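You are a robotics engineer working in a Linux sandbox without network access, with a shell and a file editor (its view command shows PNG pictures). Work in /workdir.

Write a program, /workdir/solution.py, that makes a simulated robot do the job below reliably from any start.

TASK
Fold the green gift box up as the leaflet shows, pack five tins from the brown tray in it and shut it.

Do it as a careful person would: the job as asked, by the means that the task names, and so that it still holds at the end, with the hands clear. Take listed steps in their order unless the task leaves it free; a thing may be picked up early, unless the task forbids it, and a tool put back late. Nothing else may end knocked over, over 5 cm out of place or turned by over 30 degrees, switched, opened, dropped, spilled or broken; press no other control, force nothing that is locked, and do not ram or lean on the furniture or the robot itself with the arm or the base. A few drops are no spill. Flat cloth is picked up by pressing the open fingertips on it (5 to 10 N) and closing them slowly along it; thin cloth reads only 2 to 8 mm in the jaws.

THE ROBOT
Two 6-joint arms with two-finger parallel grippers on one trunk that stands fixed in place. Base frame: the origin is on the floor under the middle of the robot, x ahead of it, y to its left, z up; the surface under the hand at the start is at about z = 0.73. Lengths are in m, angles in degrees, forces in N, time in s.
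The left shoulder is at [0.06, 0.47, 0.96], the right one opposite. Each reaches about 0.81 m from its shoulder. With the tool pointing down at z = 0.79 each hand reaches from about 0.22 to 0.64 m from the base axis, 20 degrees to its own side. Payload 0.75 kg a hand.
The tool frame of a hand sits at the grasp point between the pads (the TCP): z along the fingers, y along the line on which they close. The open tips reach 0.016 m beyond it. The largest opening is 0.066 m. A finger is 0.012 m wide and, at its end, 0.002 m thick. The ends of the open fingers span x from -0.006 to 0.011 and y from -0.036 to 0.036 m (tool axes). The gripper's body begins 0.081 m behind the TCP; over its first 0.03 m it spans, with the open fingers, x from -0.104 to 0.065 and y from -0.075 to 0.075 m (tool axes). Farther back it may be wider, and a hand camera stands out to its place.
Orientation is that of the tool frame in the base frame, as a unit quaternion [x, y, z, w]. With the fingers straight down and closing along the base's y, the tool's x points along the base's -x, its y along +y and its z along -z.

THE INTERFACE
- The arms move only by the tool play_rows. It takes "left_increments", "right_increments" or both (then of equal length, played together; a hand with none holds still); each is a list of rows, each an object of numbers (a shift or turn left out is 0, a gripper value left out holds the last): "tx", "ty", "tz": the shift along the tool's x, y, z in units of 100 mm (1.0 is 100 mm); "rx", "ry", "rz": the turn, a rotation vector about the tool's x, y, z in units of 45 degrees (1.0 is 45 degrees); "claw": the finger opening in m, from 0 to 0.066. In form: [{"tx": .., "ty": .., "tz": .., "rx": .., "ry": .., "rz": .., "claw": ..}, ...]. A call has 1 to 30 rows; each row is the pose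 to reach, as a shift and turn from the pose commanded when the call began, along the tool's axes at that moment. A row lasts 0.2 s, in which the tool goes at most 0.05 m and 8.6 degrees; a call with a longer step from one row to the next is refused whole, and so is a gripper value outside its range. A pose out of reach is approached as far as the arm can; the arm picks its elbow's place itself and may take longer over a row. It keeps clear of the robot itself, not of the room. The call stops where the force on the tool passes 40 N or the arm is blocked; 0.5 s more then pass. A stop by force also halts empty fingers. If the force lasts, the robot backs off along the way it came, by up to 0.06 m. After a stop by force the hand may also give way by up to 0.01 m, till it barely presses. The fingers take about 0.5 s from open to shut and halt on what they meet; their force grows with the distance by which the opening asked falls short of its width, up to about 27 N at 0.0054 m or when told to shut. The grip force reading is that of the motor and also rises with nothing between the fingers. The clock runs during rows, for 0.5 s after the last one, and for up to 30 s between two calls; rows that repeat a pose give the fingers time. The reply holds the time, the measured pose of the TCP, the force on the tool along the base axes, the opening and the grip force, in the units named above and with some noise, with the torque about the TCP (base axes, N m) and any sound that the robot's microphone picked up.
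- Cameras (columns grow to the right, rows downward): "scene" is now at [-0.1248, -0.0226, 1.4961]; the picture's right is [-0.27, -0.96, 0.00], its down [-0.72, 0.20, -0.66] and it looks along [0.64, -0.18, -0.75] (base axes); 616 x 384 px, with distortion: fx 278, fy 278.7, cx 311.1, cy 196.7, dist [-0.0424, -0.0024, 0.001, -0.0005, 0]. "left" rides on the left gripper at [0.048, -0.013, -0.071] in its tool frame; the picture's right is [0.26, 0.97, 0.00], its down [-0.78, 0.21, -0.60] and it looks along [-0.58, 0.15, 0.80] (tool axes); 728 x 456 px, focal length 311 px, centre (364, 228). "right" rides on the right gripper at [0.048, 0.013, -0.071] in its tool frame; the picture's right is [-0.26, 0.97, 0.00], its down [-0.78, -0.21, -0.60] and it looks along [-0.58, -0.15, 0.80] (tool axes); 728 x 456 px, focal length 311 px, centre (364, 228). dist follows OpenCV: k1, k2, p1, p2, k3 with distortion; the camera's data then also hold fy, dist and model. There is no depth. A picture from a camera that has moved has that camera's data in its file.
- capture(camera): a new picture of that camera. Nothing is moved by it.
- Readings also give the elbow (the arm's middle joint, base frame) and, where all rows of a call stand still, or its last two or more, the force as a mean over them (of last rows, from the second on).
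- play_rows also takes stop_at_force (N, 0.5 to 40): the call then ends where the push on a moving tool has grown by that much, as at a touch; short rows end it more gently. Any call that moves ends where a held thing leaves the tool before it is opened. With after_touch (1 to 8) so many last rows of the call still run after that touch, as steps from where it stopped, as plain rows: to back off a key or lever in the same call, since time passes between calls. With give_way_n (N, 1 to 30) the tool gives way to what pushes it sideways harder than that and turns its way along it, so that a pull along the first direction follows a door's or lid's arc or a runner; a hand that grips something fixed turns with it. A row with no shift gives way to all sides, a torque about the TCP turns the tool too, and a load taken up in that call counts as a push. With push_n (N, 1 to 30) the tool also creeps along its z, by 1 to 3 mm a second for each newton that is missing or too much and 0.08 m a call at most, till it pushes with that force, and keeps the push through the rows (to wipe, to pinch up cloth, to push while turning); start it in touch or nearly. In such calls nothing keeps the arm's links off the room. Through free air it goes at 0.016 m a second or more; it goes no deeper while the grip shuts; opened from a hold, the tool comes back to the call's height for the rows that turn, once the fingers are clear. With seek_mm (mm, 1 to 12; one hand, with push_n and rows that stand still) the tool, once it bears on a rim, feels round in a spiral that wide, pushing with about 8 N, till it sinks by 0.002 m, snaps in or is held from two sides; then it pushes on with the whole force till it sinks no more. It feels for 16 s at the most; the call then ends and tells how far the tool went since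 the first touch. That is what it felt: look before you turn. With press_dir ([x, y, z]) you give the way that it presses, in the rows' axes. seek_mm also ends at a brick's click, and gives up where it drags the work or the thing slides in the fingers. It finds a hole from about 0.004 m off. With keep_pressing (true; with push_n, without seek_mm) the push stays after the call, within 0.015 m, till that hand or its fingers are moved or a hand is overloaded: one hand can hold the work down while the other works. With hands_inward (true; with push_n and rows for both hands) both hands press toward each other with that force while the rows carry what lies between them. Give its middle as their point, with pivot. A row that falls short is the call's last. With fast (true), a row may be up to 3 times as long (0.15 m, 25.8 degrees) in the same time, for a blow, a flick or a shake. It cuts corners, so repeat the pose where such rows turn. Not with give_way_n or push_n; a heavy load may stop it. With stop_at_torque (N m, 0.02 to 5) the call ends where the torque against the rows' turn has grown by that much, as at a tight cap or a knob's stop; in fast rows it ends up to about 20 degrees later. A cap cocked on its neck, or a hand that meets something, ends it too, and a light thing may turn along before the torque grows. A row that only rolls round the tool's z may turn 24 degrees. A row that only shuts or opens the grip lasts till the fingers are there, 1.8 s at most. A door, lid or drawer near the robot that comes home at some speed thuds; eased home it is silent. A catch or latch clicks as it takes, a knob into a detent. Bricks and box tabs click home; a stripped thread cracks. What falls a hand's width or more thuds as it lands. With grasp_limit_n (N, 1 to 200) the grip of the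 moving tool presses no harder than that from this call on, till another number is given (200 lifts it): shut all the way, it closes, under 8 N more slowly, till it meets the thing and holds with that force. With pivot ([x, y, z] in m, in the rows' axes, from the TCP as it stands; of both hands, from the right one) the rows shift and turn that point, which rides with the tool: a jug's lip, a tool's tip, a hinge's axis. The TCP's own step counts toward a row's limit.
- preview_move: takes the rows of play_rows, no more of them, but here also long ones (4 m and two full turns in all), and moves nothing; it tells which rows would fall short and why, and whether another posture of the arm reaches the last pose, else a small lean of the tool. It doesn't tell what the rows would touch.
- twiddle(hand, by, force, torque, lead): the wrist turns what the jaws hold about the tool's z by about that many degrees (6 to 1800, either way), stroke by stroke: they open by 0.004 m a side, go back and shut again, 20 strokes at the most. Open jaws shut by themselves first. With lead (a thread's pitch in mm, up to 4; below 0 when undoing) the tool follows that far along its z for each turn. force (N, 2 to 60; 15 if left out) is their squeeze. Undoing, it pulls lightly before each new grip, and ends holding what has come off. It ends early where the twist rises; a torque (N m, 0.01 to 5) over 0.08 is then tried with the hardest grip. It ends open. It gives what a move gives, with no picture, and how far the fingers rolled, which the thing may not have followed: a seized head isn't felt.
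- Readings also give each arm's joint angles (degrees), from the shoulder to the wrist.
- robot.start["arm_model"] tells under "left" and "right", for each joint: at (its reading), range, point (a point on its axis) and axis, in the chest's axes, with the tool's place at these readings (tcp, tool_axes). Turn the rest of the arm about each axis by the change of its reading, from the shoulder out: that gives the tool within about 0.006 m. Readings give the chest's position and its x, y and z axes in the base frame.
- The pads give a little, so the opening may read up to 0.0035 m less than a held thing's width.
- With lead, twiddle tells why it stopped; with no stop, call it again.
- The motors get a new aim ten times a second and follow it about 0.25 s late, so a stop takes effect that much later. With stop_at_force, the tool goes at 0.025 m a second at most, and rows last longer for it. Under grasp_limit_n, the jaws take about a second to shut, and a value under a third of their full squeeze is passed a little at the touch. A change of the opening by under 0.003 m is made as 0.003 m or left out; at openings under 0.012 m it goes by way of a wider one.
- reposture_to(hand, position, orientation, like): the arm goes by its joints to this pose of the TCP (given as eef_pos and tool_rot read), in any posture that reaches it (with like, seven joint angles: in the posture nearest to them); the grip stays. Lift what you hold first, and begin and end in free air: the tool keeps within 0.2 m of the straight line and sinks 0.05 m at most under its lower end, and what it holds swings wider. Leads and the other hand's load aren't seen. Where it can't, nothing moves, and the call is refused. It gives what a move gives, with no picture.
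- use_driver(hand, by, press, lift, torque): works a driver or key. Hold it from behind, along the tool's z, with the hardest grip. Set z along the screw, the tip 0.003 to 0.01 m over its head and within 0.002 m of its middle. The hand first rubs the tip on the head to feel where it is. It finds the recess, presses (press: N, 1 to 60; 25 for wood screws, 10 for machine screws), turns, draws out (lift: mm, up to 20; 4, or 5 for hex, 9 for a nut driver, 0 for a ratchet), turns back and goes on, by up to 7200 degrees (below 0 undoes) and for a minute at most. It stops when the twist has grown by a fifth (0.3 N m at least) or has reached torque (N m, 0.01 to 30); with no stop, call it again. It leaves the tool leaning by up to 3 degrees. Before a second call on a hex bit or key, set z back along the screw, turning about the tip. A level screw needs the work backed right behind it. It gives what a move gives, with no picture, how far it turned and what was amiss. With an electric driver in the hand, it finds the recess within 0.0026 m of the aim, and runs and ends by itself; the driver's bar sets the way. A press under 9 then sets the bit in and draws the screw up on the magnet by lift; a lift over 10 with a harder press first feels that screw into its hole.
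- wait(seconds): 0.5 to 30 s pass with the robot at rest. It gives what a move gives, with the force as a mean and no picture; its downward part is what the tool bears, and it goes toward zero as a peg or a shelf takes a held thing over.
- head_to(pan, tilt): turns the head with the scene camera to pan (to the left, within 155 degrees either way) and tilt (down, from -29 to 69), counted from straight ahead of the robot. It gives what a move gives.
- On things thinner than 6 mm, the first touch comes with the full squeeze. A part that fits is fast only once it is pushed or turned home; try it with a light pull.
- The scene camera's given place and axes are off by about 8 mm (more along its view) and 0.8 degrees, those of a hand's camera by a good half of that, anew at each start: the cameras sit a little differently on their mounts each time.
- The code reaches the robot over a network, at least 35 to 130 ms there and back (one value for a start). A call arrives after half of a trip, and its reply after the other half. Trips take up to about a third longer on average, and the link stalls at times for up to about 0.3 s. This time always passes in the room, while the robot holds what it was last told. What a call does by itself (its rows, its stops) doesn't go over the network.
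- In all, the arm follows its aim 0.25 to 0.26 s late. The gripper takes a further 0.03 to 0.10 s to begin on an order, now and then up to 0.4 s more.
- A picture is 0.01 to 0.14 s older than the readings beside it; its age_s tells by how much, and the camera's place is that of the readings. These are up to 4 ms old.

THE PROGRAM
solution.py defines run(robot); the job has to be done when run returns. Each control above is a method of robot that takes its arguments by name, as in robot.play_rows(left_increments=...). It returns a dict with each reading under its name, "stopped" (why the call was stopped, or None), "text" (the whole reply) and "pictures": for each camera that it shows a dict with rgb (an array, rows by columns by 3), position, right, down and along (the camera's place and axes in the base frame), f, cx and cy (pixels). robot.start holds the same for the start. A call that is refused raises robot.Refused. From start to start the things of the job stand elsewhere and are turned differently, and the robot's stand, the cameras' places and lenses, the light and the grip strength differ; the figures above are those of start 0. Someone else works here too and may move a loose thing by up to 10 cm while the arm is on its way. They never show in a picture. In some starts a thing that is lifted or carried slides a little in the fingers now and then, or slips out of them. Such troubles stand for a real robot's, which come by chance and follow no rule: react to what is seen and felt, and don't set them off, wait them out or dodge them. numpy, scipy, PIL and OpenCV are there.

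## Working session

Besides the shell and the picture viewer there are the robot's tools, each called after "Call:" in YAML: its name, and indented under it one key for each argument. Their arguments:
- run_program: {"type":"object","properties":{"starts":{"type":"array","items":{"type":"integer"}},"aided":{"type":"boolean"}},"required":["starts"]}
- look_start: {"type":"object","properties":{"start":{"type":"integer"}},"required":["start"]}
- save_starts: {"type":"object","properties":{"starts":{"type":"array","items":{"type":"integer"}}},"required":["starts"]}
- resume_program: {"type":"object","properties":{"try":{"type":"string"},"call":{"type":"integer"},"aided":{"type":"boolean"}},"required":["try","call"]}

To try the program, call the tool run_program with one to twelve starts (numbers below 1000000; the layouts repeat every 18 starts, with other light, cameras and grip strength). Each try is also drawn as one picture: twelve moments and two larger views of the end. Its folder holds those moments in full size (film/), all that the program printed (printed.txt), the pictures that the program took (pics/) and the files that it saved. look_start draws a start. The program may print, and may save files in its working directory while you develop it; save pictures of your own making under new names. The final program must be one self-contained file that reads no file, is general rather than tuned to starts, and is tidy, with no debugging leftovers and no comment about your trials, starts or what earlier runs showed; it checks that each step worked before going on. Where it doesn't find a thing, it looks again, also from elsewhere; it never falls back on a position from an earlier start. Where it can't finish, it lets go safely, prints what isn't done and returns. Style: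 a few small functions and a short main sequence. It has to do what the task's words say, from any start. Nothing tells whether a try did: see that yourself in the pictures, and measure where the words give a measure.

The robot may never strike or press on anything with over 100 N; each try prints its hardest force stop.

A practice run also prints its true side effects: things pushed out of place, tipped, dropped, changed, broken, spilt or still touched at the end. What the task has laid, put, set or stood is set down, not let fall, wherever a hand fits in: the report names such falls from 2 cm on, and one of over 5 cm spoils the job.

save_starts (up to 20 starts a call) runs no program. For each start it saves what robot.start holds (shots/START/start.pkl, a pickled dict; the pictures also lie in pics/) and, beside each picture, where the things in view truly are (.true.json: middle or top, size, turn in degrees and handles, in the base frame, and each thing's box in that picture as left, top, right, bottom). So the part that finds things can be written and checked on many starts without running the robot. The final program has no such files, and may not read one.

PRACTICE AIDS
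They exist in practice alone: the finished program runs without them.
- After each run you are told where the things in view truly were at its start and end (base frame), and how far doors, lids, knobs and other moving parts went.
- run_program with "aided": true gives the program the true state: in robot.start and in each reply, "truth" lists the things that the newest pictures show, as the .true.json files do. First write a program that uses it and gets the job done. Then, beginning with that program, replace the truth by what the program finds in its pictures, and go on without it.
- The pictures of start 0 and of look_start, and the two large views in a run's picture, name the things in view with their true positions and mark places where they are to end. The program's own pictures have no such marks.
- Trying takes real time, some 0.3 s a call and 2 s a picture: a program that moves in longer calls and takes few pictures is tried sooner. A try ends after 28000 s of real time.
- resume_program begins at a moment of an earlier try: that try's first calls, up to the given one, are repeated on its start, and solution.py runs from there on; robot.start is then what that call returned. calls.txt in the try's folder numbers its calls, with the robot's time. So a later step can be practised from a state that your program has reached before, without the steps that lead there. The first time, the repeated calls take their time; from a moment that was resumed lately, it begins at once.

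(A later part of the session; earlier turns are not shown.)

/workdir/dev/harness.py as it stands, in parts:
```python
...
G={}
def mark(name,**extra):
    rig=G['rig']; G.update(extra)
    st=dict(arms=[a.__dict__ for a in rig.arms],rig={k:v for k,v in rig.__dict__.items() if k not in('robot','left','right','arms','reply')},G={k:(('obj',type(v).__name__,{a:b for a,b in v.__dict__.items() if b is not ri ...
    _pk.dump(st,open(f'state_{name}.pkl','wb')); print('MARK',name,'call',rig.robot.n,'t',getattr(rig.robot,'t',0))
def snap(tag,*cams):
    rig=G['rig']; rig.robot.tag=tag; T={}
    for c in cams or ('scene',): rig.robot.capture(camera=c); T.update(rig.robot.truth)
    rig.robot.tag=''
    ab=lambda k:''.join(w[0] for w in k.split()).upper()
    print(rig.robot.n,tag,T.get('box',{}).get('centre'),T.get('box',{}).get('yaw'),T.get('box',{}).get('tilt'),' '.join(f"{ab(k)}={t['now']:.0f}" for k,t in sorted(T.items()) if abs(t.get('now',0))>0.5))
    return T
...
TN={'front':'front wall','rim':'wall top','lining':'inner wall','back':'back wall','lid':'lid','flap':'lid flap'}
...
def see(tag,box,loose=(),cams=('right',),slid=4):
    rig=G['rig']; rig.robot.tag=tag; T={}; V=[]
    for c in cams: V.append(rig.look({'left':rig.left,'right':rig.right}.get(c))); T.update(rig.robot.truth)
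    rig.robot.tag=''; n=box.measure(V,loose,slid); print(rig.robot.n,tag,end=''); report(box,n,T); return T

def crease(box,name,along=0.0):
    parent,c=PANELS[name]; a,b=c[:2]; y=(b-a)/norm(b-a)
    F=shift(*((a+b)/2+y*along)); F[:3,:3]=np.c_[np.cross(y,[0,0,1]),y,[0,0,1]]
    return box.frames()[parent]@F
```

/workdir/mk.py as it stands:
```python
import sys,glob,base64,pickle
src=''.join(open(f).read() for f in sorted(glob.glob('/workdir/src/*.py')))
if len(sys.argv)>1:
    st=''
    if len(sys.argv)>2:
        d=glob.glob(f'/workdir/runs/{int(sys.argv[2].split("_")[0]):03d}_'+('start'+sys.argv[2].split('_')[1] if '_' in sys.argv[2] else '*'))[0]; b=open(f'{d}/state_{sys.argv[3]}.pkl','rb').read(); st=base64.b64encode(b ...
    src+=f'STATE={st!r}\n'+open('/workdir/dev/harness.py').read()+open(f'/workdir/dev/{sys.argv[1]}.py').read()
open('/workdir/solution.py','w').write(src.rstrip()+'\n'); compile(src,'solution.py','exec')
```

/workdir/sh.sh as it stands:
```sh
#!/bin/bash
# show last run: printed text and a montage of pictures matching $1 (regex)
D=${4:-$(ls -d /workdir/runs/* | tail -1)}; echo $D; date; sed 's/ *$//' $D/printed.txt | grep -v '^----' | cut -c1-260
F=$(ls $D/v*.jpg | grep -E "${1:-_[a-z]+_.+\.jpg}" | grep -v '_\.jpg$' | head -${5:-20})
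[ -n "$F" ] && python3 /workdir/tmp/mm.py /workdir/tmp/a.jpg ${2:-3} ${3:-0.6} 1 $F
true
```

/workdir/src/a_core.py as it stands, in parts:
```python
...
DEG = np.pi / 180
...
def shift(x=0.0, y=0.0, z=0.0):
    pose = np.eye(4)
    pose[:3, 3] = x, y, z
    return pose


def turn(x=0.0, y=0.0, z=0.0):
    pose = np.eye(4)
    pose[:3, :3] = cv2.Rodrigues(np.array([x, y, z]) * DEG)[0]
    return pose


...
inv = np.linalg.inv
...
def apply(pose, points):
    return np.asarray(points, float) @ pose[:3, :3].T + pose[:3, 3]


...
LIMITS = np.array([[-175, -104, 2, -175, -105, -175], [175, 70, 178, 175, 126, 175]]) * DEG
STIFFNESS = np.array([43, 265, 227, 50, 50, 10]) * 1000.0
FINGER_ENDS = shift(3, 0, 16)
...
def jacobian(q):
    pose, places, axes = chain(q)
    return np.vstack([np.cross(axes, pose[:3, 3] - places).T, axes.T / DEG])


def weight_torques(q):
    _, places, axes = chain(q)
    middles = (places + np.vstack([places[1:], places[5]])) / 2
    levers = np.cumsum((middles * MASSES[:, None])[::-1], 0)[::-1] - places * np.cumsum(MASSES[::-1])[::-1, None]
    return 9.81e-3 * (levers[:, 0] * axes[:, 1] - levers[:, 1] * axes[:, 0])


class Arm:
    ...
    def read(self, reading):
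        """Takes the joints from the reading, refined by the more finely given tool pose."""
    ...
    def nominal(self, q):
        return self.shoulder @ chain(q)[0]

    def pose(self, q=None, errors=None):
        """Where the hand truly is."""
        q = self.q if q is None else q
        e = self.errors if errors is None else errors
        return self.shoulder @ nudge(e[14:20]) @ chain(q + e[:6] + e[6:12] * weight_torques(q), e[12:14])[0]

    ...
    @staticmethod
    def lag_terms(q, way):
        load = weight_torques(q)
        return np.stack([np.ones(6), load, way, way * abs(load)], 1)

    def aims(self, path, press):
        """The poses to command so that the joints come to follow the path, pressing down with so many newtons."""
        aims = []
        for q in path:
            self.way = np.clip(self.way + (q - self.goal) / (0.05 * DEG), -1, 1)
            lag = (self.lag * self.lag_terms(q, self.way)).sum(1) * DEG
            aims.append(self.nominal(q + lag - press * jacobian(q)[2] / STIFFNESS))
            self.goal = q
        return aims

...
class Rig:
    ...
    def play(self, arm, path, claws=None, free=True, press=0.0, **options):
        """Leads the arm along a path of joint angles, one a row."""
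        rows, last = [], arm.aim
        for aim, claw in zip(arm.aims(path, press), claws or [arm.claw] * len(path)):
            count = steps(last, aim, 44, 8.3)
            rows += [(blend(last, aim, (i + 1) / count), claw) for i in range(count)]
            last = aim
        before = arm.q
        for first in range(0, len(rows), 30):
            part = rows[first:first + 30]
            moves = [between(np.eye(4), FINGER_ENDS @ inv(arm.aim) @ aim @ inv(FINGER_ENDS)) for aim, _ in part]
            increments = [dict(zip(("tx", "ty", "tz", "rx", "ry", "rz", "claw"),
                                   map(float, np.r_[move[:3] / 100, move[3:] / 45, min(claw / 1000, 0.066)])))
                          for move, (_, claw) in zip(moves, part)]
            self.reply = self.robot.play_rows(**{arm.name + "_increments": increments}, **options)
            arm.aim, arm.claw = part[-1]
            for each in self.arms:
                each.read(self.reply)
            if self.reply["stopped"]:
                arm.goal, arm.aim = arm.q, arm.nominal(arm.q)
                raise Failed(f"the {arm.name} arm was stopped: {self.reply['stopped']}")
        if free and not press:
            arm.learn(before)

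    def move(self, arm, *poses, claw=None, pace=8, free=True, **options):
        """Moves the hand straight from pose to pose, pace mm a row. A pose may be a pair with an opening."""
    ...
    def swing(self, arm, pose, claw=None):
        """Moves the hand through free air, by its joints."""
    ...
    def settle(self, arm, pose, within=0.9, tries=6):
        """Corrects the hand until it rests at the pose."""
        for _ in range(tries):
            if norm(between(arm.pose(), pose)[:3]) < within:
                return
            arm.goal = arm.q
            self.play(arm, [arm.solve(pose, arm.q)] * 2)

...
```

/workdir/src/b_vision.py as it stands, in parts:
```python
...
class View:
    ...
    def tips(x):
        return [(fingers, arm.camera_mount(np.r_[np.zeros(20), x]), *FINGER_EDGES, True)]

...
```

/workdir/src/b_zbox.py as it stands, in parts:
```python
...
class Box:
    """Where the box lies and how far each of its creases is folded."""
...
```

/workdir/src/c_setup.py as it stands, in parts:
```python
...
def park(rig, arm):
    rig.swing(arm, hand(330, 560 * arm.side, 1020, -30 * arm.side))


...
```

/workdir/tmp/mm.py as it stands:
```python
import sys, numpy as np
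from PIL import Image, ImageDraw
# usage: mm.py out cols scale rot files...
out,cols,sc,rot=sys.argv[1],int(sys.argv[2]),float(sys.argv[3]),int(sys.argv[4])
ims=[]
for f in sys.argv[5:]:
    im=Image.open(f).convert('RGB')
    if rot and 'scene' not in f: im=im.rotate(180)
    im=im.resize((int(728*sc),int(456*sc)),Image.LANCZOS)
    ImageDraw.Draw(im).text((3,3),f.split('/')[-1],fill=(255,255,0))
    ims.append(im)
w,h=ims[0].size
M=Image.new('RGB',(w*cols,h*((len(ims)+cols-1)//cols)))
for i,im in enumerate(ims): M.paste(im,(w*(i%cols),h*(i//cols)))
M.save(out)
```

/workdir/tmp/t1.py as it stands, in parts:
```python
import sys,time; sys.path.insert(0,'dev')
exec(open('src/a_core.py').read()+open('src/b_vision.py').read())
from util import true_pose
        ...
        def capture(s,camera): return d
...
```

Call:
resume_program:
  try: "005_start15"
  call: 61
  aided: true

```text
start 15: the program ran to its end; ended at 199 s after 73 calls; force stops 1, the hardest at 49 N; side effects: none; picture: runs/011_start15/film.png
truly, at the start (base frame, m): green gift box middle [0.392, 0.157, 0.731], turned -4.0 degrees; tin middle [0.371, -0.242, 0.749], turned 58.0 degrees; green gift box inside top [0.392, 0.159, 0.733], turned -4.0 degrees; tin middle [0.374, -0.171, 0.749], turned 83.0 degrees; tin middle [0.435, -0.209, 0.749], turned 33.0 degrees; tin middle [0.311, -0.203, 0.749], turned 108.0 degrees; tin middle [0.432, -0.281, 0.749], turned 8.0 degrees; brown tray middle [0.388, -0.216, 0.737], turned 58.0 degrees; green gift box front wall middle [0.383, 0.041, 0.731], turned to -0.0 degrees (shut 90.0, open 0.0); green gift box wall top middle [0.381, 0.012, 0.731], turned to -0.0 degrees (shut 90.0, open 0.0); green gift box left front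 ear middle [0.272, 0.048, 0.731], turned to -0.0 degrees (shut 90.0, open 0.0); green gift box inner wall middle [0.379, -0.015, 0.731], turned to 0.0 degrees (shut 90.0, open 0.0); green gift box left side middle [0.28, 0.165, 0.731], turned to 0.0 degrees (shut 90.0, open 0.0); green gift box right front ear middle [0.495, 0.032, 0.731], turned to -0.0 degrees (shut 90.0, open 0.0); green gift box right side middle [0.503, 0.149, 0.731], turned to 0.0 degrees (shut 90.0, open 0.0); green gift box back wall middle [0.4, 0.274, 0.731], turned to -0.0 degrees (shut 90.0, open 0.0)
truly, at the end (base frame, m): green gift box middle [0.388, 0.154, 0.731], turned -2.0 degrees; tin middle [0.371, -0.242, 0.749], turned 58.0 degrees; green gift box inside top [0.388, 0.155, 0.733], turned -2.0 degrees; tin middle [0.374, -0.171, 0.749], turned 83.0 degrees; tin middle [0.435, -0.209, 0.749], turned 33.0 degrees; tin middle [0.311, -0.203, 0.749], turned 108.0 degrees; tin middle [0.432, -0.281, 0.749], turned 8.0 degrees; green gift box left side middle [0.276, 0.158, 0.732], turned to 0.1 degrees (shut 90.0, open 0.0); green gift box left front ear middle [0.272, 0.04, 0.732], turned to 0.1 degrees (shut 90.0, open 0.0); green gift box left back ear middle [0.281, 0.274, 0.732], turned to 0.1 degrees (shut 90.0, open 0.0); green gift box front wall middle [0.383, 0.037, 0.732], turned to 0.1 degrees (shut 90.0, open 0.0); green gift box back wall middle [0.393, 0.27, 0.731], turned to -0.0 degrees (shut 90.0, open 0.0); green gift box wall top middle [0.382, 0.008, 0.732], turned to -0.0 degrees (shut 90.0, open 0.0); green gift box inner wall middle [0.381, -0.019, 0.732], turned to -0.0 degrees (shut 90.0, open 0.0); green gift box right side middle [0.5, 0.149, 0.732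], turned to 0.1 degrees (shut 90.0, open 0.0); green gift box left lid wing middle [0.297, 0.389, 0.739], turned to 23.2 degrees (shut 90.0, open 0.0)
truly, parts that move: green gift box front wall turns from 90 (shut) to 0 (open) degrees: -0 at the start, -0 to 0.1 on the way, 0.1 at the end; green gift box wall top turns from 90 (shut) to 0 (open) degrees: -0 at the start, -0 to -0 on the way, -0 at the end; green gift box left front ear turns from 90 (shut) to 0 (open) degrees: -0 at the start, -0 to 0.1 on the way, 0.1 at the end; green gift box inner wall turns from 90 (shut) to 0 (open) degrees: 0 at the start, 0 to 0 on the way, -0 at the end; green gift box left side turns from 90 (shut) to 0 (open) degrees: 0 at the start, 0 to 0.5 on the way, 0.1 at the end; green gift box right front ear turns from 90 (shut) to 0 (open) degrees: -0 at the start, -0 to 0.1 on the way, 0.1 at the end; green gift box right side turns from 90 (shut) to 0 (open) degrees: 0 at the start, 0 to 0.8 on the way, 0.1 at the end; green gift box back wall turns from 90 (shut) to 0 (open) degrees: -0 at the start, -0.1 to -0 on the way, -0 at the end
 [-57.  -1. -82.] w 53.0 F [7.5, -6.0, 2.1] grip 0.0 q [62 28 -3] dq [ 0.5 -0.1  0.2  0.1  0.4 -0.5]
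114 rolled [0.382, 0.158, 0.731] -3.0 0 
116 open      est [376.2 155.3  -2.3] far wing=1/0(0) 104
119 pre      est [375.5 155.9  -2.3] near wing=0/23(0) far wing=1/nan(0) 166
    near side left [-20.6   3.8   0.1] z [   3.    1. -100.] w 63.6 F [-6.2, 7.7, 24.1] grip 0.1 q [ 5 35 36] dq [ 0.  -0.1  0.2  0.4  0.7 -0.7]
    sq left [-19.1   3.4   0.3] z [   3.    2. -100.] w 60.0 F [-9.7, 12.5, 25.7] grip 7.1 q [ 5 36 36] dq [-0.3 -0.1  0.2  0.3  1.1 -1. ]
    rolled left [-8.7  1.6 17.1] z [-58.   2. -81.] w 52.0 F [-13.3, 13.2, 26.8] grip 0.1 q [-20  77  64] dq [-0.3  0.1  0.2  0.3  0.4 -0.8]
130 rolled [0.382, 0.156, 0.731] -3.0 0 LLW=23
132 open      est [383.8 151.2  -1.6] near wing=0/23(0) far wing=1/nan(0) 105
134 end [0.388, 0.154, 0.731] -2.0 0 LLW=23
MARK half call 134 t 199.1
                                                                                                                                                                                                                                                                                                                                                                                                                                                                                                                                                                                                                                                                                                                                                                                                                                                                                                                                                                                                                                                                                                                                                                                                                                                                                                                                                                                                                                                                                                                                                                                                                                                                .
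```

```bash
cd /workdir && ./sh.sh 'rolled|end' 3 0.6
```

```text
/workdir/runs/011_start15
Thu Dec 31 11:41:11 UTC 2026
64 pre      est [387.6 155.6  -3.4]  381
    near wing left [-12.7   0.1  -0.1] z [   3.   -0. -100.] w 65.0 F [-3.8, 1.3, 22.8] grip 0.0 q [ 3 20 74] dq [ 0.2  0.   0.  -0.9  0.2  0.7]
    sq left [-11.8  -0.    0.2] z [   2.   -0. -100.] w 60.0 F [-12.8, 5.7, 24.2] grip 12.5 q [ 2 21 74] dq [ 0.1 -0.1  0.2 -1.4  0.7  1.1]
    rolled left [-3.6 -0.  17. ] z [-59.   1. -81.] w 52.6 F [-18.7, 7.2, 31.3] grip 10.0 q [-5 72 85] dq [-0.4 -0.   0.8  0.1  0.3 -0.4]
75 rolled [0.391, 0.157, 0.732] -4.0 0 LLW=55
near wing the left arm was stopped: stopped in row 1 (left hand): the force on the tool passed its limit at 49 N (the readings are from after the stop); the commanded pose is now the measured one
79 pre      est [390.4 155.4  -3.4] near wing=0/23(0) 89
    flap left [-11.4  -3.9  -0.5] z [   4.   -1. -100.] w 65.9 F [-5.8, 1.6, 21.7] grip 0.1 q [-2 35 13] dq [ 0.1 -0.   0.3 -0.1  0.4  0.2]
    sq left [-11.3  -3.6  -0.3] z [   4.   -1. -100.] w 59.8 F [4.9, 3.5, 8.9] grip 11.8 q [-2 35 13] dq [ 0.7 -0.1  0.4 -0.2  0.1  0.7]
    rolled left [-5.2 -3.2 16.4] z [-57.  -1. -82.] w 51.8 F [-12.1, 6.2, 23.4] grip 3.1 q [ 46  52 -47] dq [ 1.4 -0.2  0.6  0.  -0.4  0.1]
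86 rolled [0.394, 0.157, 0.732] -4.0 0 LLW=23 LF=52
88 open      est [391.9 172.1  -3.6] flap=-0/22(43) near wing=0/23(0) 58
91 pre      est [391.8 153.1  -3.8] flap=-0/22(0) near wing=0/23(1) 290
    far wing left [-8.9 -1.1 -0.3] z [   4.   -0. -100.] w 63.5 F [-14.9, 3.4, 25.5] grip 0.1 q [ 1 51 83] dq [ 0.  -0.2  0.5  0.2 -0.   0. ]
    sq left [-9.9 -1.   0.1] z [   4.   -0. -100.] w 59.2 F [12.3, -3.1, 4.0] grip 8.6 q [ 2 51 83] dq [ 0.   0.2 -0.5  0.4  0.1 -0.2]
    rolled left [ 5.1 -1.9 16.2] z [-56.   0. -83.] w 49.3 F [8.7, -0.8, 3.4] grip 0.0 q [137  11 -55] dq [ 0.5 -0.1  0.   0.  -0.9  0.2]
98 rolled [0.391, 0.156, 0.732] -3.0 0 LLW=23 LF=22
100 open      est [384.8 154.5  -2.6] flap=-0/22(0) near wing=0/23(0) far wing=1/0(43) 186
103 pre      est [385.  153.4  -2.8] far wing=1/0(0) 121
    far side left [-19.2  -2.7   0.1] z [   4.   -1. -100.] w 64.6 F [-7.7, 6.0, 20.7] grip 0.0 q [ 0 66 60] dq [ 0.1 -0.   0.1  0.3  0.3 -0.1]
    sq left [-18.8  -2.9   0.5] z [   3.   -0. -100.] w 59.0 F [13.0, -9.4, 2.6] grip 4.1 q [ 0 65 60] dq [ 0.4  0.1 -0.3  0.2 -0.1  0.1]
    rolled left [-6.3 -5.8 17.9] z [-57.  -1. -82.] w 53.0 F [7.5, -6.0, 2.1] grip 0.0 q [62 28 -3] dq [ 0.5 -0.1  0.2  0.1  0.4 -0.5]
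114 rolled [0.382, 0.158, 0.731] -3.0 0
116 open      est [376.2 155.3  -2.3] far wing=1/0(0) 104
119 pre      est [375.5 155.9  -2.3] near wing=0/23(0) far wing=1/nan(0) 166
    near side left [-20.6   3.8   0.1] z [   3.    1. -100.] w 63.6 F [-6.2, 7.7, 24.1] grip 0.1 q [ 5 35 36] dq [ 0.  -0.1  0.2  0.4  0.7 -0.7]
    sq left [-19.1   3.4   0.3] z [   3.    2. -100.] w 60.0 F [-9.7, 12.5, 25.7] grip 7.1 q [ 5 36 36] dq [-0.3 -0.1  0.2  0.3  1.1 -1. ]
    rolled left [-8.7  1.6 17.1] z [-58.   2. -81.] w 52.0 F [-13.3, 13.2, 26.8] grip 0.1 q [-20  77  64] dq [-0.3  0.1  0.2  0.3  0.4 -0.8]
130 rolled [0.382, 0.156, 0.731] -3.0 0 LLW=23
132 open      est [383.8 151.2  -1.6] near wing=0/23(0) far wing=1/nan(0) 105
134 end [0.388, 0.154, 0.731] -2.0 0 LLW=23
MARK half call 134 t 199.1
                                                                                                                                                                                                                                                                    
```

```bash
cd /workdir && cat > dev/x5.py <<'E'
def experiment(rig):
    box=G['box']=Box(G['place']); L,R=rig.arms
    park(rig,R)
    name,al,W,a,lean,yaw='near side',0,49.5,11,-2.3,-90
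    def pinch(a,phi,w,z=0):
        return crease(box,name,al)@shift(a,0,1.5+z)@turn(y=phi)@shift(-w/2)@turn(z=yaw)@turn(y=180)
    def tell(tag):
        rig.robot.capture(camera='left'); T=rig.robot.truth; P=inv(H)@L.pose(); tips=apply(P,[(0,L.width/2,0),(0,-L.width/2,0)])+[0,0,1.5]
        print(f"  {tag:8}",'tips',np.round(tips[:,::2],2).tolist(),'w',round(L.width,1),'grip',rig.reply['left_finger_force'],'F',rig.reply['left_contact_force'],'ang',T['left side']['now'],T['box']['centre'])
    a0=a+(66-a-W)/2
    for over,press,drift in ((2.5,12,0),(4,12,0),(2.5,12,4),(3,6,0)):
        print(over,press,drift)
        rig.swing(L,pinch(a0,lean,66,70),claw=66); see('pre',box,(),('left',))
        rig.move(L,pinch(a0,lean,66,6)); rig.settle(L,pinch(a0,lean,66,6))
        rig.move(L,pinch(a0,lean,66),pace=4,press=press); H=crease(box,name,al); tell('down')
        rig.move(L,pinch(a+drift,lean,a+W),claw=a+W-over,press=press); tell('sq')
        rig.reply=rig.robot.wait(seconds=2); L.read(rig.reply); tell('wait')
        for phi in (-1,0.5,2,5):
            rig.move(L,pinch(a+drift,phi,a+W),press=press); tell(str(phi))
        rig.move(L,pinch(a+drift,5,66,20),claw=66,free=False)
E
python3 mk.py x5 5 cal
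```

```text
resume 005_start15 61
```

Call:
resume_program:
  try: "005_start15"
  call: 61
  aided: true

```text
start 15: the program ran to its end; ended at 173 s after 90 calls; force stops 0; side effects: none; picture: runs/012_start15/film.png
truly, at the start (base frame, m): green gift box middle [0.392, 0.157, 0.731], turned -4.0 degrees; tin middle [0.371, -0.242, 0.749], turned 58.0 degrees; green gift box inside top [0.392, 0.159, 0.733], turned -4.0 degrees; tin middle [0.374, -0.171, 0.749], turned 83.0 degrees; tin middle [0.435, -0.209, 0.749], turned 33.0 degrees; tin middle [0.311, -0.203, 0.749], turned 108.0 degrees; tin middle [0.432, -0.281, 0.749], turned 8.0 degrees; brown tray middle [0.388, -0.216, 0.737], turned 58.0 degrees; green gift box front wall middle [0.383, 0.041, 0.731], turned to -0.0 degrees (shut 90.0, open 0.0); green gift box wall top middle [0.381, 0.012, 0.731], turned to -0.0 degrees (shut 90.0, open 0.0); green gift box left front ear middle [0.272, 0.048, 0.731], turned to -0.0 degrees (shut 90.0, open 0.0); green gift box inner wall middle [0.379, -0.015, 0.731], turned to 0.0 degrees (shut 90.0, open 0.0); green gift box left side middle [0.28, 0.165, 0.731], turned to 0.0 degrees (shut 90.0, open 0.0); green gift box right front ear middle [0.495, 0.032, 0.731], turned to -0.0 degrees (shut 90.0, open 0.0); green gift box right side middle [0.503, 0.149, 0.731], turned to 0.0 degrees (shut 90.0, open 0.0); green gift box back wall middle [0.4, 0.274, 0.731], turned to -0.0 degrees (shut 90.0, open 0.0)
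truly, at the end (base frame, m): green gift box middle [0.395, 0.154, 0.732], turned -4.0 degrees; tin middle [0.371, -0.242, 0.749], turned 58.0 degrees; green gift box inside top [0.395, 0.156, 0.733], turned -4.0 degrees; tin middle [0.374, -0.171, 0.749], turned 83.0 degrees; tin middle [0.435, -0.209, 0.749], turned 33.0 degrees; tin middle [0.311, -0.203, 0.749], turned 108.0 degrees; tin middle [0.432, -0.281, 0.749], turned 8.0 degrees; green gift box left side middle [0.283, 0.161, 0.732], turned to 0.0 degrees (shut 90.0, open 0.0); green gift box left front ear middle [0.275, 0.044, 0.732], turned to 0.2 degrees (shut 90.0, open 0.0); green gift box left back ear middle [0.291, 0.277, 0.732], turned to 0.0 degrees (shut 90.0, open 0.0); green gift box front wall middle [0.387, 0.037, 0.732], turned to 0.0 degrees (shut 90.0, open 0.0); green gift box back wall middle [0.403, 0.27, 0.731], turned to -0.0 degrees (shut 90.0, open 0.0); green gift box wall top middle [0.385, 0.009, 0.732], turned to -0.0 degrees (shut 90.0, open 0.0); green gift box inner wall middle [0.383, -0.019, 0.732], turned to -0.0 degrees (shut 90.0, open 0.0); green gift box right side middle [0.506, 0.146, 0.732], turned to 0.0 degrees (shut 90.0, open 0.0); green gift box left lid wing middle [0.309, 0.392, 0.732], turned to 0.0 degrees (shut 90.0, open 0.0)
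truly, parts that move: green gift box front wall turns from 90 (shut) to 0 (open) degrees: -0 at the start, -0 to -0 on the way, 0 at the end; green gift box wall top turns from 90 (shut) to 0 (open) degrees: -0 at the start, -0 to -0 on the way, -0 at the end; green gift box left front ear turns from 90 (shut) to 0 (open) degrees: -0 at the start, -0 to 0.2 on the way, 0.2 at the end; green gift box inner wall turns from 90 (shut) to 0 (open) degrees: 0 at the start, 0 to 0 on the way, -0 at the end; green gift box left side turns from 90 (shut) to 0 (open) degrees: 0 at the start, 0 to 9.3 on the way, 0 at the end; green gift box right front ear turns from 90 (shut) to 0 (open) degrees: -0 at the start, -0 to -0 on the way, 0 at the end; green gift box right side turns from 90 (shut) to 0 (open) degrees: 0 at the start, 0 to 0 on the way, 0 at the end; green gift box back wall turns from 90 (shut) to 0 (open) degrees: -0 at the start, -0 to -0 on the way, -0 at the end
rip 11.7 F [-9.6, 8.6, 21.2] ang 9.3 [0.392, 0.155, 0.731]
3 6 0
130 pre      est [390.1 152.4  -3.5]  164
  down     tips [[12.55, 2.77], [-53.0, 0.37]] w 65.6 grip 0.0 F [-2.4, 3.5, 12.2] ang 0.0 [0.394, 0.154, 0.731]
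  sq       tips [[10.4, 2.89], [-49.76, 0.61]] w 60.2 grip 7.8 F [-3.2, 3.0, 9.6] ang 0.0 [0.393, 0.154, 0.731]
  wait     tips [[10.39, 2.87], [-49.77, 0.64]] w 60.2 grip 7.8 F [-2.7, 3.2, 8.4] ang 0.1 [0.393, 0.154, 0.731]
  -1       tips [[10.17, 2.81], [-49.72, 1.69]] w 59.9 grip 7.3 F [-5.0, 9.3, 9.8] ang 1.4 [0.393, 0.154, 0.731]
  0.5      tips [[10.02, 2.89], [-49.78, 3.48]] w 59.8 grip 7.0 F [-6.8, 8.1, 8.5] ang 3.4 [0.393, 0.154, 0.731]
  2        tips [[10.09, 3.04], [-49.67, 5.13]] w 59.8 grip 6.0 F [-6.2, 7.8, 8.7] ang 5.1 [0.393, 0.154, 0.731]
  5        tips [[10.23, 3.07], [-49.17, 8.02]] w 59.6 grip 5.8 F [-6.5, 8.4, 10.8] ang 8.5 [0.393, 0.154, 0.731]
                                                                                                                                                                                                                                                                                                                                                                                                                                                                                                                                                                                                                                                                                                                                                                                                                                                                                                                                                                                                                                                                                                                                                                                                                                                                                                                                                                                                                                                                                                                                                                                                                                                                .
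```

```bash
cd /workdir && ./sh.sh 'xx' 3 0.6
```

```text
/workdir/runs/012_start15
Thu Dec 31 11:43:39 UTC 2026
2.5 12 0
64 pre      est [387.7 155.1  -3.5]  165
  down     tips [[12.82, 2.62], [-52.63, 0.03]] w 65.5 grip 0.1 F [-5.6, 5.2, 19.1] ang 0.0 [0.392, 0.157, 0.731]
  sq       tips [[11.91, 2.93], [-49.64, 0.49]] w 61.6 grip 12.0 F [-2.2, 2.5, 18.2] ang 0.1 [0.391, 0.157, 0.731]
  wait     tips [[11.96, 2.96], [-49.58, 0.36]] w 61.6 grip 12.3 F [-1.7, 1.4, 19.4] ang -0.0 [0.391, 0.157, 0.731]
  -1       tips [[12.1, 2.81], [-49.49, 1.49]] w 61.6 grip 12.1 F [-4.5, 9.0, 17.0] ang 1.6 [0.391, 0.157, 0.731]
  0.5      tips [[11.93, 3.14], [-49.47, 3.4]] w 61.4 grip 11.5 F [-6.6, 9.5, 19.2] ang 3.4 [0.391, 0.157, 0.731]
  2        tips [[11.91, 2.87], [-49.46, 4.9]] w 61.4 grip 11.6 F [-7.6, 10.1, 19.0] ang 5.6 [0.391, 0.157, 0.731]
  5        tips [[12.08, 2.85], [-49.0, 8.1]] w 61.3 grip 11.8 F [-7.9, 11.6, 21.2] ang 9.2 [0.391, 0.157, 0.731]
4 12 0
86 pre      est [388.2 154.4  -3.4]  163
  down     tips [[11.72, 2.72], [-53.43, 0.33]] w 65.2 grip 0.0 F [-3.1, 3.2, 20.6] ang 0.0 [0.392, 0.157, 0.731]
  sq       tips [[10.42, 2.97], [-49.63, 0.59]] w 60.1 grip 12.4 F [-4.1, 4.4, 17.0] ang -0.0 [0.391, 0.156, 0.731]
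  wait     tips [[10.21, 3.0], [-49.64, 0.6]] w 59.9 grip 11.7 F [-1.7, 2.5, 16.1] ang -0.0 [0.391, 0.156, 0.731]
  -1       tips [[10.27, 2.9], [-49.61, 1.78]] w 59.9 grip 11.8 F [-6.1, 9.1, 18.1] ang 1.5 [0.391, 0.156, 0.731]
  0.5      tips [[10.28, 2.87], [-49.52, 3.1]] w 59.8 grip 11.5 F [-6.3, 8.8, 18.4] ang 3.1 [0.391, 0.156, 0.731]
  2        tips [[10.28, 2.88], [-49.48, 4.91]] w 59.8 grip 11.0 F [-6.4, 10.0, 18.8] ang 5.3 [0.391, 0.156, 0.731]
  5        tips [[10.18, 2.89], [-49.19, 8.11]] w 59.6 grip 10.8 F [-8.0, 9.6, 20.4] ang 9.0 [0.391, 0.156, 0.731]
2.5 12 4
108 pre      est [388.9 153.7  -3.4]  158
  down     tips [[13.35, 2.84], [-52.1, 0.25]] w 65.5 grip 0.1 F [-2.8, 5.0, 19.6] ang 0.0 [0.393, 0.156, 0.731]
  sq       tips [[12.4, 2.84], [-49.36, 0.6]] w 61.8 grip 12.7 F [-8.5, 8.6, 19.6] ang 0.4 [0.392, 0.155, 0.731]
  wait     tips [[12.46, 2.83], [-49.2, 0.79]] w 61.7 grip 12.1 F [-8.6, 7.7, 19.7] ang 0.6 [0.392, 0.155, 0.731]
  -1       tips [[12.26, 2.75], [-49.42, 1.6]] w 61.7 grip 12.1 F [-7.9, 8.0, 18.5] ang 1.6 [0.392, 0.155, 0.731]
  0.5      tips [[12.44, 3.03], [-49.26, 3.37]] w 61.7 grip 11.6 F [-7.7, 7.8, 17.3] ang 3.4 [0.392, 0.155, 0.731]
  2        tips [[12.31, 3.06], [-49.26, 5.03]] w 61.6 grip 11.4 F [-7.5, 8.8, 17.7] ang 5.3 [0.392, 0.155, 0.731]
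  5        tips [[12.47, 2.91], [-48.69, 8.25]] w 61.4 grip 11.7 F [-9.6, 8.6, 21.2] ang 9.3 [0.392, 0.155, 0.731]
3 6 0
130 pre      est [390.1 152.4  -3.5]  164
  down     tips [[12.55, 2.77], [-53.0, 0.37]] w 65.6 grip 0.0 F [-2.4, 3.5, 12.2] ang 0.0 [0.394, 0.154, 0.731]
  sq       tips [[10.4, 2.89], [-49.76, 0.61]] w 60.2 grip 7.8 F [-3.2, 3.0, 9.6] ang 0.0 [0.393, 0.154, 0.731]
  wait     tips [[10.39, 2.87], [-49.77, 0.64]] w 60.2 grip 7.8 F [-2.7, 3.2, 8.4] ang 0.1 [0.393, 0.154, 0.731]
  -1       tips [[10.17, 2.81], [-49.72, 1.69]] w 59.9 grip 7.3 F [-5.0, 9.3, 9.8] ang 1.4 [0.393, 0.154, 0.731]
  0.5      tips [[10.02, 2.89], [-49.78, 3.48]] w 59.8 grip 7.0 F [-6.8, 8.1, 8.5] ang 3.4 [0.393, 0.154, 0.731]
  2        tips [[10.09, 3.04], [-49.67, 5.13]] w 59.8 grip 6.0 F [-6.2, 7.8, 8.7] ang 5.1 [0.393, 0.154, 0.731]
  5        tips [[10.23, 3.07], [-49.17, 8.02]] w 59.6 grip 5.8 F [-6.5, 8.4, 10.8] ang 8.5 [0.393, 0.154, 0.731]
                                                                                                                                                                                                                                                                    
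```

```bash
cd /workdir && python3 - <<'E'
s=open('src/a_core.py').read()
s=s.replace("""        rows, last = [], arm.aim
        for aim, claw in zip(arm.aims(path, press), claws or [arm.claw] * len(path)):
""","""        rows, last, claw = [], arm.aim, arm.claw
        for aim, wanted in zip(arm.aims(path, press), claws or [claw] * len(path)):
            claw = wanted if abs(wanted - claw) >= 3 else claw
""")
open('src/a_core.py','w').write(s)
E
cat > dev/x6.py <<'E'
def experiment(rig):
    box=G['box']=Box(G['place']); L,R=rig.arms
    park(rig,R)
    for name,al,W,a,yaw,side,bends in (('far side',0,49.5,12,90,0,((35,0.5),(35,6),(45,0.5))),('near side',0,49.5,12,-90,0,((20,0.5),(20,10),(40,2)))):
        H=None
        def pinch(a,phi,w,z=0): return H@shift(a,0,1.5+z)@turn(y=phi)@shift(-w/2)@turn(x=side)@turn(z=yaw)@turn(y=180)
        def slot(lean,r=12): return H@turn(y=lean)@shift(0,0,r)@turn(x=side)@turn(z=yaw)@turn(y=180)
        def tell(tag):
            rig.robot.tag=tag; rig.robot.capture(camera='left'); T=rig.robot.truth; P=inv(H)@L.pose(); tips=apply(P,[(0,L.width/2,0),(0,-L.width/2,0)])+[0,0,1.5]
            print(f"  {rig.robot.t} {tag:8}",'tips',np.round(tips[:,::2],1).tolist(),'w',round(L.width,1),'grip',rig.reply['left_finger_force'],'F',rig.reply['left_contact_force'],'ang',T[TN[name]]['now'],T['box']['centre'],T['box']['tilt'])
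        def span(a,phi,h): return a*np.cos(phi*DEG)+np.sqrt(W*W-(a*np.sin(phi*DEG)+1.5+h)**2)-h/10
        lean=-2.2; a0=a+(66-a-W)/2; P=9
        H=crease(box,name,al); rig.swing(L,pinch(a0,lean,66,70),claw=66); see('',box,(),('left',)); H=crease(box,name,al)
        rig.move(L,pinch(a0,lean,66,6)); rig.settle(L,pinch(a0,lean,66,6))
        rig.move(L,pinch(a0,lean,66),pace=4,press=P)
        rig.move(L,pinch(a+1,lean,a+W),claw=a+W-3,press=P); tell('sq')
        b=L.width-W
        rig.move(L,*[(pinch(a+1,phi,span(b,phi,0)),span(b,phi,0)-4) for phi in np.linspace(lean,33,4)[1:]],pace=2,press=P); tell('r1')
        rig.move(L,pinch(a+1,33,64),pinch(15,10,66,4),pinch(15,0,66,3),claw=66,free=False); tell('o1')
        rig.move(L,pinch(15,0,66),(pinch(14,0,span(14,0,15)),span(12,0,15)),pace=4,press=P); tell('s2')
        rig.move(L,*[(pinch(14,phi,span(14,phi,15)),span(10,phi,15)) for phi in (12,24,36)],pace=3,press=P); tell('r2')
        rig.move(L,pinch(14,36,58),pinch(8,10,58,4),pinch(5,0,58,3),claw=58,free=False); tell('o2')
        rig.move(L,pinch(5,0,58),(pinch(5,0,36),36),pace=2,press=P); tell('c36')
        rig.move(L,(pinch(5,0,9),9),pace=2,press=P); tell('c9')
        for bend,hold in bends:
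            rig.move(L,(slot(0),5),slot(bend),pace=5,free=False); rig.robot.wait(seconds=hold); tell(f'b{bend}')
            rig.move(L,slot(0),(slot(0),45),free=False); tell('rel'); rig.robot.wait(seconds=3); tell('')
        rig.move(L,slot(0,80)); see('up',box,{name:(50,120)},('left',))
    snap('end','scene'); mark('sides')
E
python3 mk.py x6 5 cal
```

```text
resume 005_start15 61
```

Call:
resume_program:
  try: "005_start15"
  call: 61
  aided: true

```text
start 15: the program ran to its end; ended at 248 s after 97 calls; force stops 0; side effects: none; picture: runs/013_start15/film.png
truly, at the start (base frame, m): green gift box middle [0.392, 0.157, 0.731], turned -4.0 degrees; tin middle [0.371, -0.242, 0.749], turned 58.0 degrees; green gift box inside top [0.392, 0.159, 0.733], turned -4.0 degrees; tin middle [0.374, -0.171, 0.749], turned 83.0 degrees; tin middle [0.435, -0.209, 0.749], turned 33.0 degrees; tin middle [0.311, -0.203, 0.749], turned 108.0 degrees; tin middle [0.432, -0.281, 0.749], turned 8.0 degrees; brown tray middle [0.388, -0.216, 0.737], turned 58.0 degrees; green gift box front wall middle [0.383, 0.041, 0.731], turned to -0.0 degrees (shut 90.0, open 0.0); green gift box wall top middle [0.381, 0.012, 0.731], turned to -0.0 degrees (shut 90.0, open 0.0); green gift box left front ear middle [0.272, 0.048, 0.731], turned to -0.0 degrees (shut 90.0, open 0.0); green gift box inner wall middle [0.379, -0.015, 0.731], turned to 0.0 degrees (shut 90.0, open 0.0); green gift box left side middle [0.28, 0.165, 0.731], turned to 0.0 degrees (shut 90.0, open 0.0); green gift box right front ear middle [0.495, 0.032, 0.731], turned to -0.0 degrees (shut 90.0, open 0.0); green gift box right side middle [0.503, 0.149, 0.731], turned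 to 0.0 degrees (shut 90.0, open 0.0); green gift box back wall middle [0.4, 0.274, 0.731], turned to -0.0 degrees (shut 90.0, open 0.0)
truly, at the end (base frame, m): green gift box middle [0.383, 0.157, 0.732], turned -4.0 degrees; tin middle [0.371, -0.242, 0.749], turned 58.0 degrees; green gift box inside top [0.383, 0.159, 0.733], turned -4.0 degrees; tin middle [0.374, -0.171, 0.749], turned 83.0 degrees; tin middle [0.435, -0.209, 0.749], turned 33.0 degrees; tin middle [0.311, -0.203, 0.749], turned 108.0 degrees; tin middle [0.432, -0.281, 0.749], turned 8.0 degrees; green gift box left side middle [0.271, 0.166, 0.732], turned to 0.0 degrees (shut 90.0, open 0.0); green gift box left back ear middle [0.28, 0.282, 0.732], turned to 0.1 degrees (shut 90.0, open 0.0); green gift box left front ear middle [0.262, 0.048, 0.732], turned to 0.1 degrees (shut 90.0, open 0.0); green gift box back wall middle [0.392, 0.273, 0.732], turned to -0.0 degrees (shut 90.0, open 0.0); green gift box front wall middle [0.374, 0.041, 0.732], turned to 0.0 degrees (shut 90.0, open 0.0); green gift box wall top middle [0.372, 0.012, 0.732], turned to -0.0 degrees (shut 90.0, open 0.0); green gift box inner wall middle [0.369, -0.016, 0.732], turned to -0.0 degrees (shut 90.0, open 0.0); green gift box right side middle [0.494, 0.149, 0.732], turned to 0.0 degrees (shut 90.0, open 0.0); green gift box left lid wing middle [0.299, 0.396, 0.732], turned to 0.0 degrees (shut 90.0, open 0.0)
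truly, parts that move: green gift box front wall turns from 90 (shut) to 0 (open) degrees: -0 at the start, -0 to 0.1 on the way, 0 at the end; green gift box wall top turns from 90 (shut) to 0 (open) degrees: -0 at the start, -0 to -0 on the way, -0 at the end; green gift box left front ear turns from 90 (shut) to 0 (open) degrees: -0 at the start, -0 to 0.1 on the way, 0.1 at the end; green gift box inner wall turns from 90 (shut) to 0 (open) degrees: 0 at the start, 0 to 0 on the way, -0 at the end; green gift box left side turns from 90 (shut) to 0 (open) degrees: 0 at the start, 0 to 0.2 on the way, 0 at the end; green gift box right front ear turns from 90 (shut) to 0 (open) degrees: -0 at the start, -0 to -0 on the way, 0 at the end; green gift box right side turns from 90 (shut) to 0 (open) degrees: 0 at the start, 0 to 1.1 on the way, 0 at the end; green gift box back wall turns from 90 (shut) to 0 (open) degrees: -0 at the start, -0 to -0 on the way, -0 at the end
-6.2, -5.4] ang 0.0 [0.383, 0.157, 0.732] 0
  227.4 b20      tips [[6.8, 13.6], [2.7, 15.0]] w 4.4 grip 0.0 F [-7.0, 6.3, 1.8] ang 0.0 [0.383, 0.157, 0.732] 0
  229.3 rel      tips [[23.4, 15.6], [-21.0, 15.2]] w 44.4 grip 0.1 F [5.0, -7.3, -6.0] ang 0.0 [0.383, 0.157, 0.732] 0
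  232.9          tips [[23.4, 15.6], [-21.0, 15.2]] w 44.4 grip 0.1 F [5.0, -7.3, -6.0] ang 0.0 [0.383, 0.157, 0.732] 0
  238.8 b40      tips [[12.1, 10.3], [8.4, 13.2]] w 4.7 grip 0.1 F [-7.8, 6.2, 3.9] ang 0.0 [0.383, 0.157, 0.732] 0
  241.2 rel      tips [[24.3, 13.9], [-20.5, 13.6]] w 44.8 grip 0.0 F [6.6, -7.2, -6.4] ang 0.0 [0.383, 0.157, 0.732] 0
  244.9          tips [[24.3, 13.9], [-20.5, 13.6]] w 44.8 grip 0.0 F [6.6, -7.2, -6.4] ang 0.0 [0.383, 0.157, 0.732] 0
157 up      est [379.1 154.8  -3.9] near side=108/0(1) far side=107/0(27) 78
158 end [0.383, 0.157, 0.732] -4.0 0 
MARK sides call 158 t 247.3
                                                                                                                                                                                                                                                                                                                                                                                                                                                                                                                                                                                                                                                                                                                                                                                                                                                                                                                                                                                                                                                                                                                                                                                                                                                                                                                                                                                                                                                                                                                                                                                                                                                                .
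```

```bash
cd /workdir && ./sh.sh '_(r2|c9|b45|up|end)' 3 0.6
```

```text
/workdir/runs/013_start15
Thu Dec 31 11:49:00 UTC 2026
64       est [388.  154.6  -3.4]  120
  116.0 sq       tips [[-49.6, 1.0], [9.8, 3.2]] w 59.4 grip 2.4 F [10.0, -6.2, -0.4] ang 0.6 [0.392, 0.157, 0.732] 0
  121.5 r1       tips [[-34.4, 33.6], [11.6, 4.0]] w 54.7 grip 0.1 F [7.1, -6.6, 0.2] ang 1.1 [0.39, 0.158, 0.731] 0
  123.8 o1       tips [[-52.5, 9.6], [13.3, 9.1]] w 65.8 grip 0.0 F [-12.6, 8.8, 3.4] ang 1.1 [0.387, 0.158, 0.732] 0
  125.0 s2       tips [[-43.1, 3.1], [13.3, 3.3]] w 56.4 grip 0.0 F [13.4, -9.8, -0.9] ang 1.1 [0.385, 0.16, 0.731] 0
  129.3 r2       tips [[-28.2, 33.3], [12.0, 4.3]] w 49.6 grip 0.2 F [3.2, -4.3, 0.6] ang 1.1 [0.386, 0.159, 0.731] 0
  131.6 o2       tips [[-54.5, 9.1], [3.1, 8.7]] w 57.6 grip 0.0 F [-11.7, 9.3, 3.8] ang 1.1 [0.384, 0.16, 0.732] 0
  133.8 c36      tips [[-33.3, 3.2], [3.1, 3.2]] w 36.4 grip 0.1 F [14.5, -8.9, 0.9] ang -0.0 [0.385, 0.16, 0.731] 0
  135.9 c9       tips [[-6.6, 3.1], [1.7, 3.1]] w 8.3 grip 0.2 F [13.7, -8.8, 0.5] ang -0.0 [0.378, 0.164, 0.731] 0
  140.2 b35      tips [[3.3, 16.1], [7.8, 12.9]] w 5.6 grip 0.0 F [4.8, -7.0, -4.2] ang 0.0 [0.377, 0.164, 0.732] 0
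  142.7 rel      tips [[-24.1, 17.4], [20.5, 17.0]] w 44.6 grip 0.0 F [-12.4, 8.2, 2.7] ang 0.0 [0.377, 0.164, 0.732] 0
  146.3          tips [[-24.1, 17.4], [20.5, 17.0]] w 44.6 grip 0.0 F [-12.4, 8.2, 2.7] ang 0.0 [0.377, 0.164, 0.732] 0
  156.0 b35      tips [[2.9, 16.4], [7.2, 13.4]] w 5.2 grip 0.0 F [5.8, -5.8, -3.6] ang 0.0 [0.377, 0.164, 0.732] 0
  158.2 rel      tips [[-25.0, 17.2], [20.2, 16.8]] w 45.2 grip 0.1 F [-11.0, 8.5, 1.6] ang 0.0 [0.377, 0.164, 0.732] 0
  161.8          tips [[-25.0, 17.2], [20.2, 16.8]] w 45.2 grip 0.1 F [-11.0, 8.5, 1.6] ang 0.0 [0.377, 0.164, 0.732] 0
  166.3 b45      tips [[6.0, 16.5], [9.1, 13.3]] w 4.4 grip 0.1 F [1.4, -1.3, 3.3] ang 0.0 [0.377, 0.164, 0.732] 0
  169.0 rel      tips [[-24.6, 17.8], [19.8, 17.5]] w 44.4 grip 0.1 F [-10.6, 9.5, 3.2] ang 0.0 [0.377, 0.164, 0.732] 0
  172.6          tips [[-24.6, 17.8], [19.8, 17.5]] w 44.4 grip 0.1 F [-10.6, 9.5, 3.2] ang 0.0 [0.377, 0.164, 0.732] 0
111 up      est [374.1 161.4  -4.5] far side=106/0(2) 41
113       est [373.1 161.8  -4.4] far side=106/0(0) 124
  185.4 sq       tips [[11.7, 2.8], [-49.7, 0.6]] w 61.4 grip 8.5 F [-3.2, 3.9, 13.5] ang 0.2 [0.376, 0.164, 0.731] 0
  191.4 r1       tips [[11.8, 3.5], [-34.3, 32.7]] w 54.5 grip 0.1 F [-9.1, 9.6, 14.6] ang 0.0 [0.377, 0.163, 0.731] 0
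  193.5 o1       tips [[18.1, 8.5], [-47.4, 8.4]] w 65.5 grip 0.1 F [5.0, -7.5, -7.3] ang 0.0 [0.381, 0.161, 0.732] 0
  194.5 s2       tips [[13.0, 2.7], [-44.5, 2.5]] w 57.5 grip 0.1 F [-5.4, 5.0, 12.3] ang -0.0 [0.381, 0.161, 0.731] 0
  198.8 r2       tips [[12.8, 3.9], [-28.9, 34.0]] w 51.5 grip 0.0 F [-9.9, 10.1, 19.1] ang 0.0 [0.381, 0.161, 0.731] 0
  201.1 o2       tips [[8.2, 6.7], [-50.4, 6.5]] w 58.6 grip 0.0 F [5.4, -7.6, -5.4] ang 0.1 [0.384, 0.159, 0.732] 0
  203.3 c36      tips [[0.4, 2.6], [-34.6, 2.7]] w 35.0 grip 0.0 F [-9.3, 9.4, 16.9] ang -0.0 [0.381, 0.158, 0.731] 0
  205.4 c9       tips [[0.7, 2.7], [-9.3, 2.8]] w 10.0 grip 0.3 F [-10.9, 9.6, 16.4] ang -0.0 [0.382, 0.157, 0.732] 0
  209.1 b20      tips [[8.7, 13.7], [3.8, 15.5]] w 5.2 grip 0.0 F [-6.7, 7.2, 2.7] ang 0.0 [0.383, 0.157, 0.732] 0
  211.0 rel      tips [[24.2, 17.1], [-21.0, 16.9]] w 45.2 grip 0.0 F [5.8, -6.2, -5.4] ang 0.0 [0.383, 0.157, 0.732] 0
  214.6          tips [[24.2, 17.1], [-21.0, 16.9]] w 45.2 grip 0.0 F [5.8, -6.2, -5.4] ang 0.0 [0.383, 0.157, 0.732] 0
  227.4 b20      tips [[6.8, 13.6], [2.7, 15.0]] w 4.4 grip 0.0 F [-7.0, 6.3, 1.8] ang 0.0 [0.383, 0.157, 0.732] 0
  229.3 rel      tips [[23.4, 15.6], [-21.0, 15.2]] w 44.4 grip 0.1 F [5.0, -7.3, -6.0] ang 0.0 [0.383, 0.157, 0.732] 0
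  232.9          tips [[23.4, 15.6], [-21.0, 15.2]] w 44.4 grip 0.1 F [5.0, -7.3, -6.0] ang 0.0 [0.383, 0.157, 0.732] 0
  238.8 b40      tips [[12.1, 10.3], [8.4, 13.2]] w 4.7 grip 0.1 F [-7.8, 6.2, 3.9] ang 0.0 [0.383, 0.157, 0.732] 0
  241.2 rel      tips [[24.3, 13.9], [-20.5, 13.6]] w 44.8 grip 0.0 F [6.6, -7.2, -6.4] ang 0.0 [0.383, 0.157, 0.732] 0
  244.9          tips [[24.3, 13.9], [-20.5, 13.6]] w 44.8 grip 0.0 F [6.6, -7.2, -6.4] ang 0.0 [0.383, 0.157, 0.732] 0
157 up      est [379.1 154.8  -3.9] near side=108/0(1) far side=107/0(27) 78
158 end [0.383, 0.157, 0.732] -4.0 0
MARK sides call 158 t 247.3
                                                                                                                                                                                                                                                                    
```

```bash
cd /workdir && python3 - <<'E'
s=open('src/a_core.py').read()
s=s.replace("""    def lag_terms(q, way):
        load = weight_torques(q)
        return np.stack([np.ones(6), load, way, way * abs(load)], 1)""","""    def lag_terms(q, way, relief=0.0):
        load = weight_torques(q)
        return np.stack([np.ones(6), load, way, way * abs(load + relief)], 1)""")
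s=s.replace("""            lag = (self.lag * self.lag_terms(q, self.way)).sum(1) * DEG
            aims.append(self.nominal(q + lag - press * jacobian(q)[2] / STIFFNESS))""","""            relief = press * jacobian(q)[2] / 1000
            lag = (self.lag * self.lag_terms(q, self.way, relief)).sum(1) * DEG
            aims.append(self.nominal(q + lag - relief / STIFFNESS))""").replace("50, 50, 10]) * 1000.0","50, 50, 10])")
s=s.replace("""            increments = [dict(zip(("tx", "ty", "tz", "rx", "ry", "rz", "claw"),
                                   map(float, np.r_[move[:3] / 100, move[3:] / 45, min(claw / 1000, 0.066)])))
                          for move, (_, claw) in zip(moves, part)]
""","""            increments = [dict(zip(("tx", "ty", "tz", "rx", "ry", "rz"), np.r_[move[:3] / 100, move[3:] / 45].tolist()))
                          for move in moves]
            for row, (_, claw) in zip(increments, part):
                if claw != arm.claw:
                    row["claw"], arm.claw = min(float(claw) / 1000, 0.066), claw
""").replace("arm.aim, arm.claw = part[-1]","arm.aim = part[-1][0]")
open('src/a_core.py','w').write(s)
s=open('dev/x6.py').read()
s=s.replace("P=9","P=13").replace("claw=a+W-3,","claw=a+W-4,")
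s=s.replace("""        rig.move(L,*[(pinch(a+1,phi,span(b,phi,0)),span(b,phi,0)-4) for phi in np.linspace(lean,33,4)[1:]],pace=2,press=P); tell('r1')
""","""        rig.move(L,*[pinch(a+1,phi,span(b,phi,0)) for phi in (9,20)],pace=4,press=P); tell('r0')
        rig.move(L,pinch(a+1,33,span(b,33,0)),claw=min(L.width-3.2,L.claw-3) if L.width-L.claw<2.5 else None,pace=4,press=P); tell('r1')
        if rig.robot.truth[TN[name]]['now']<10: rig.move(L,slot(0,80),claw=66); continue
""")
open('dev/x6.py','w').write(s)
E
python3 mk.py x6 5 cal
```

```text
resume 005_start15 61
```

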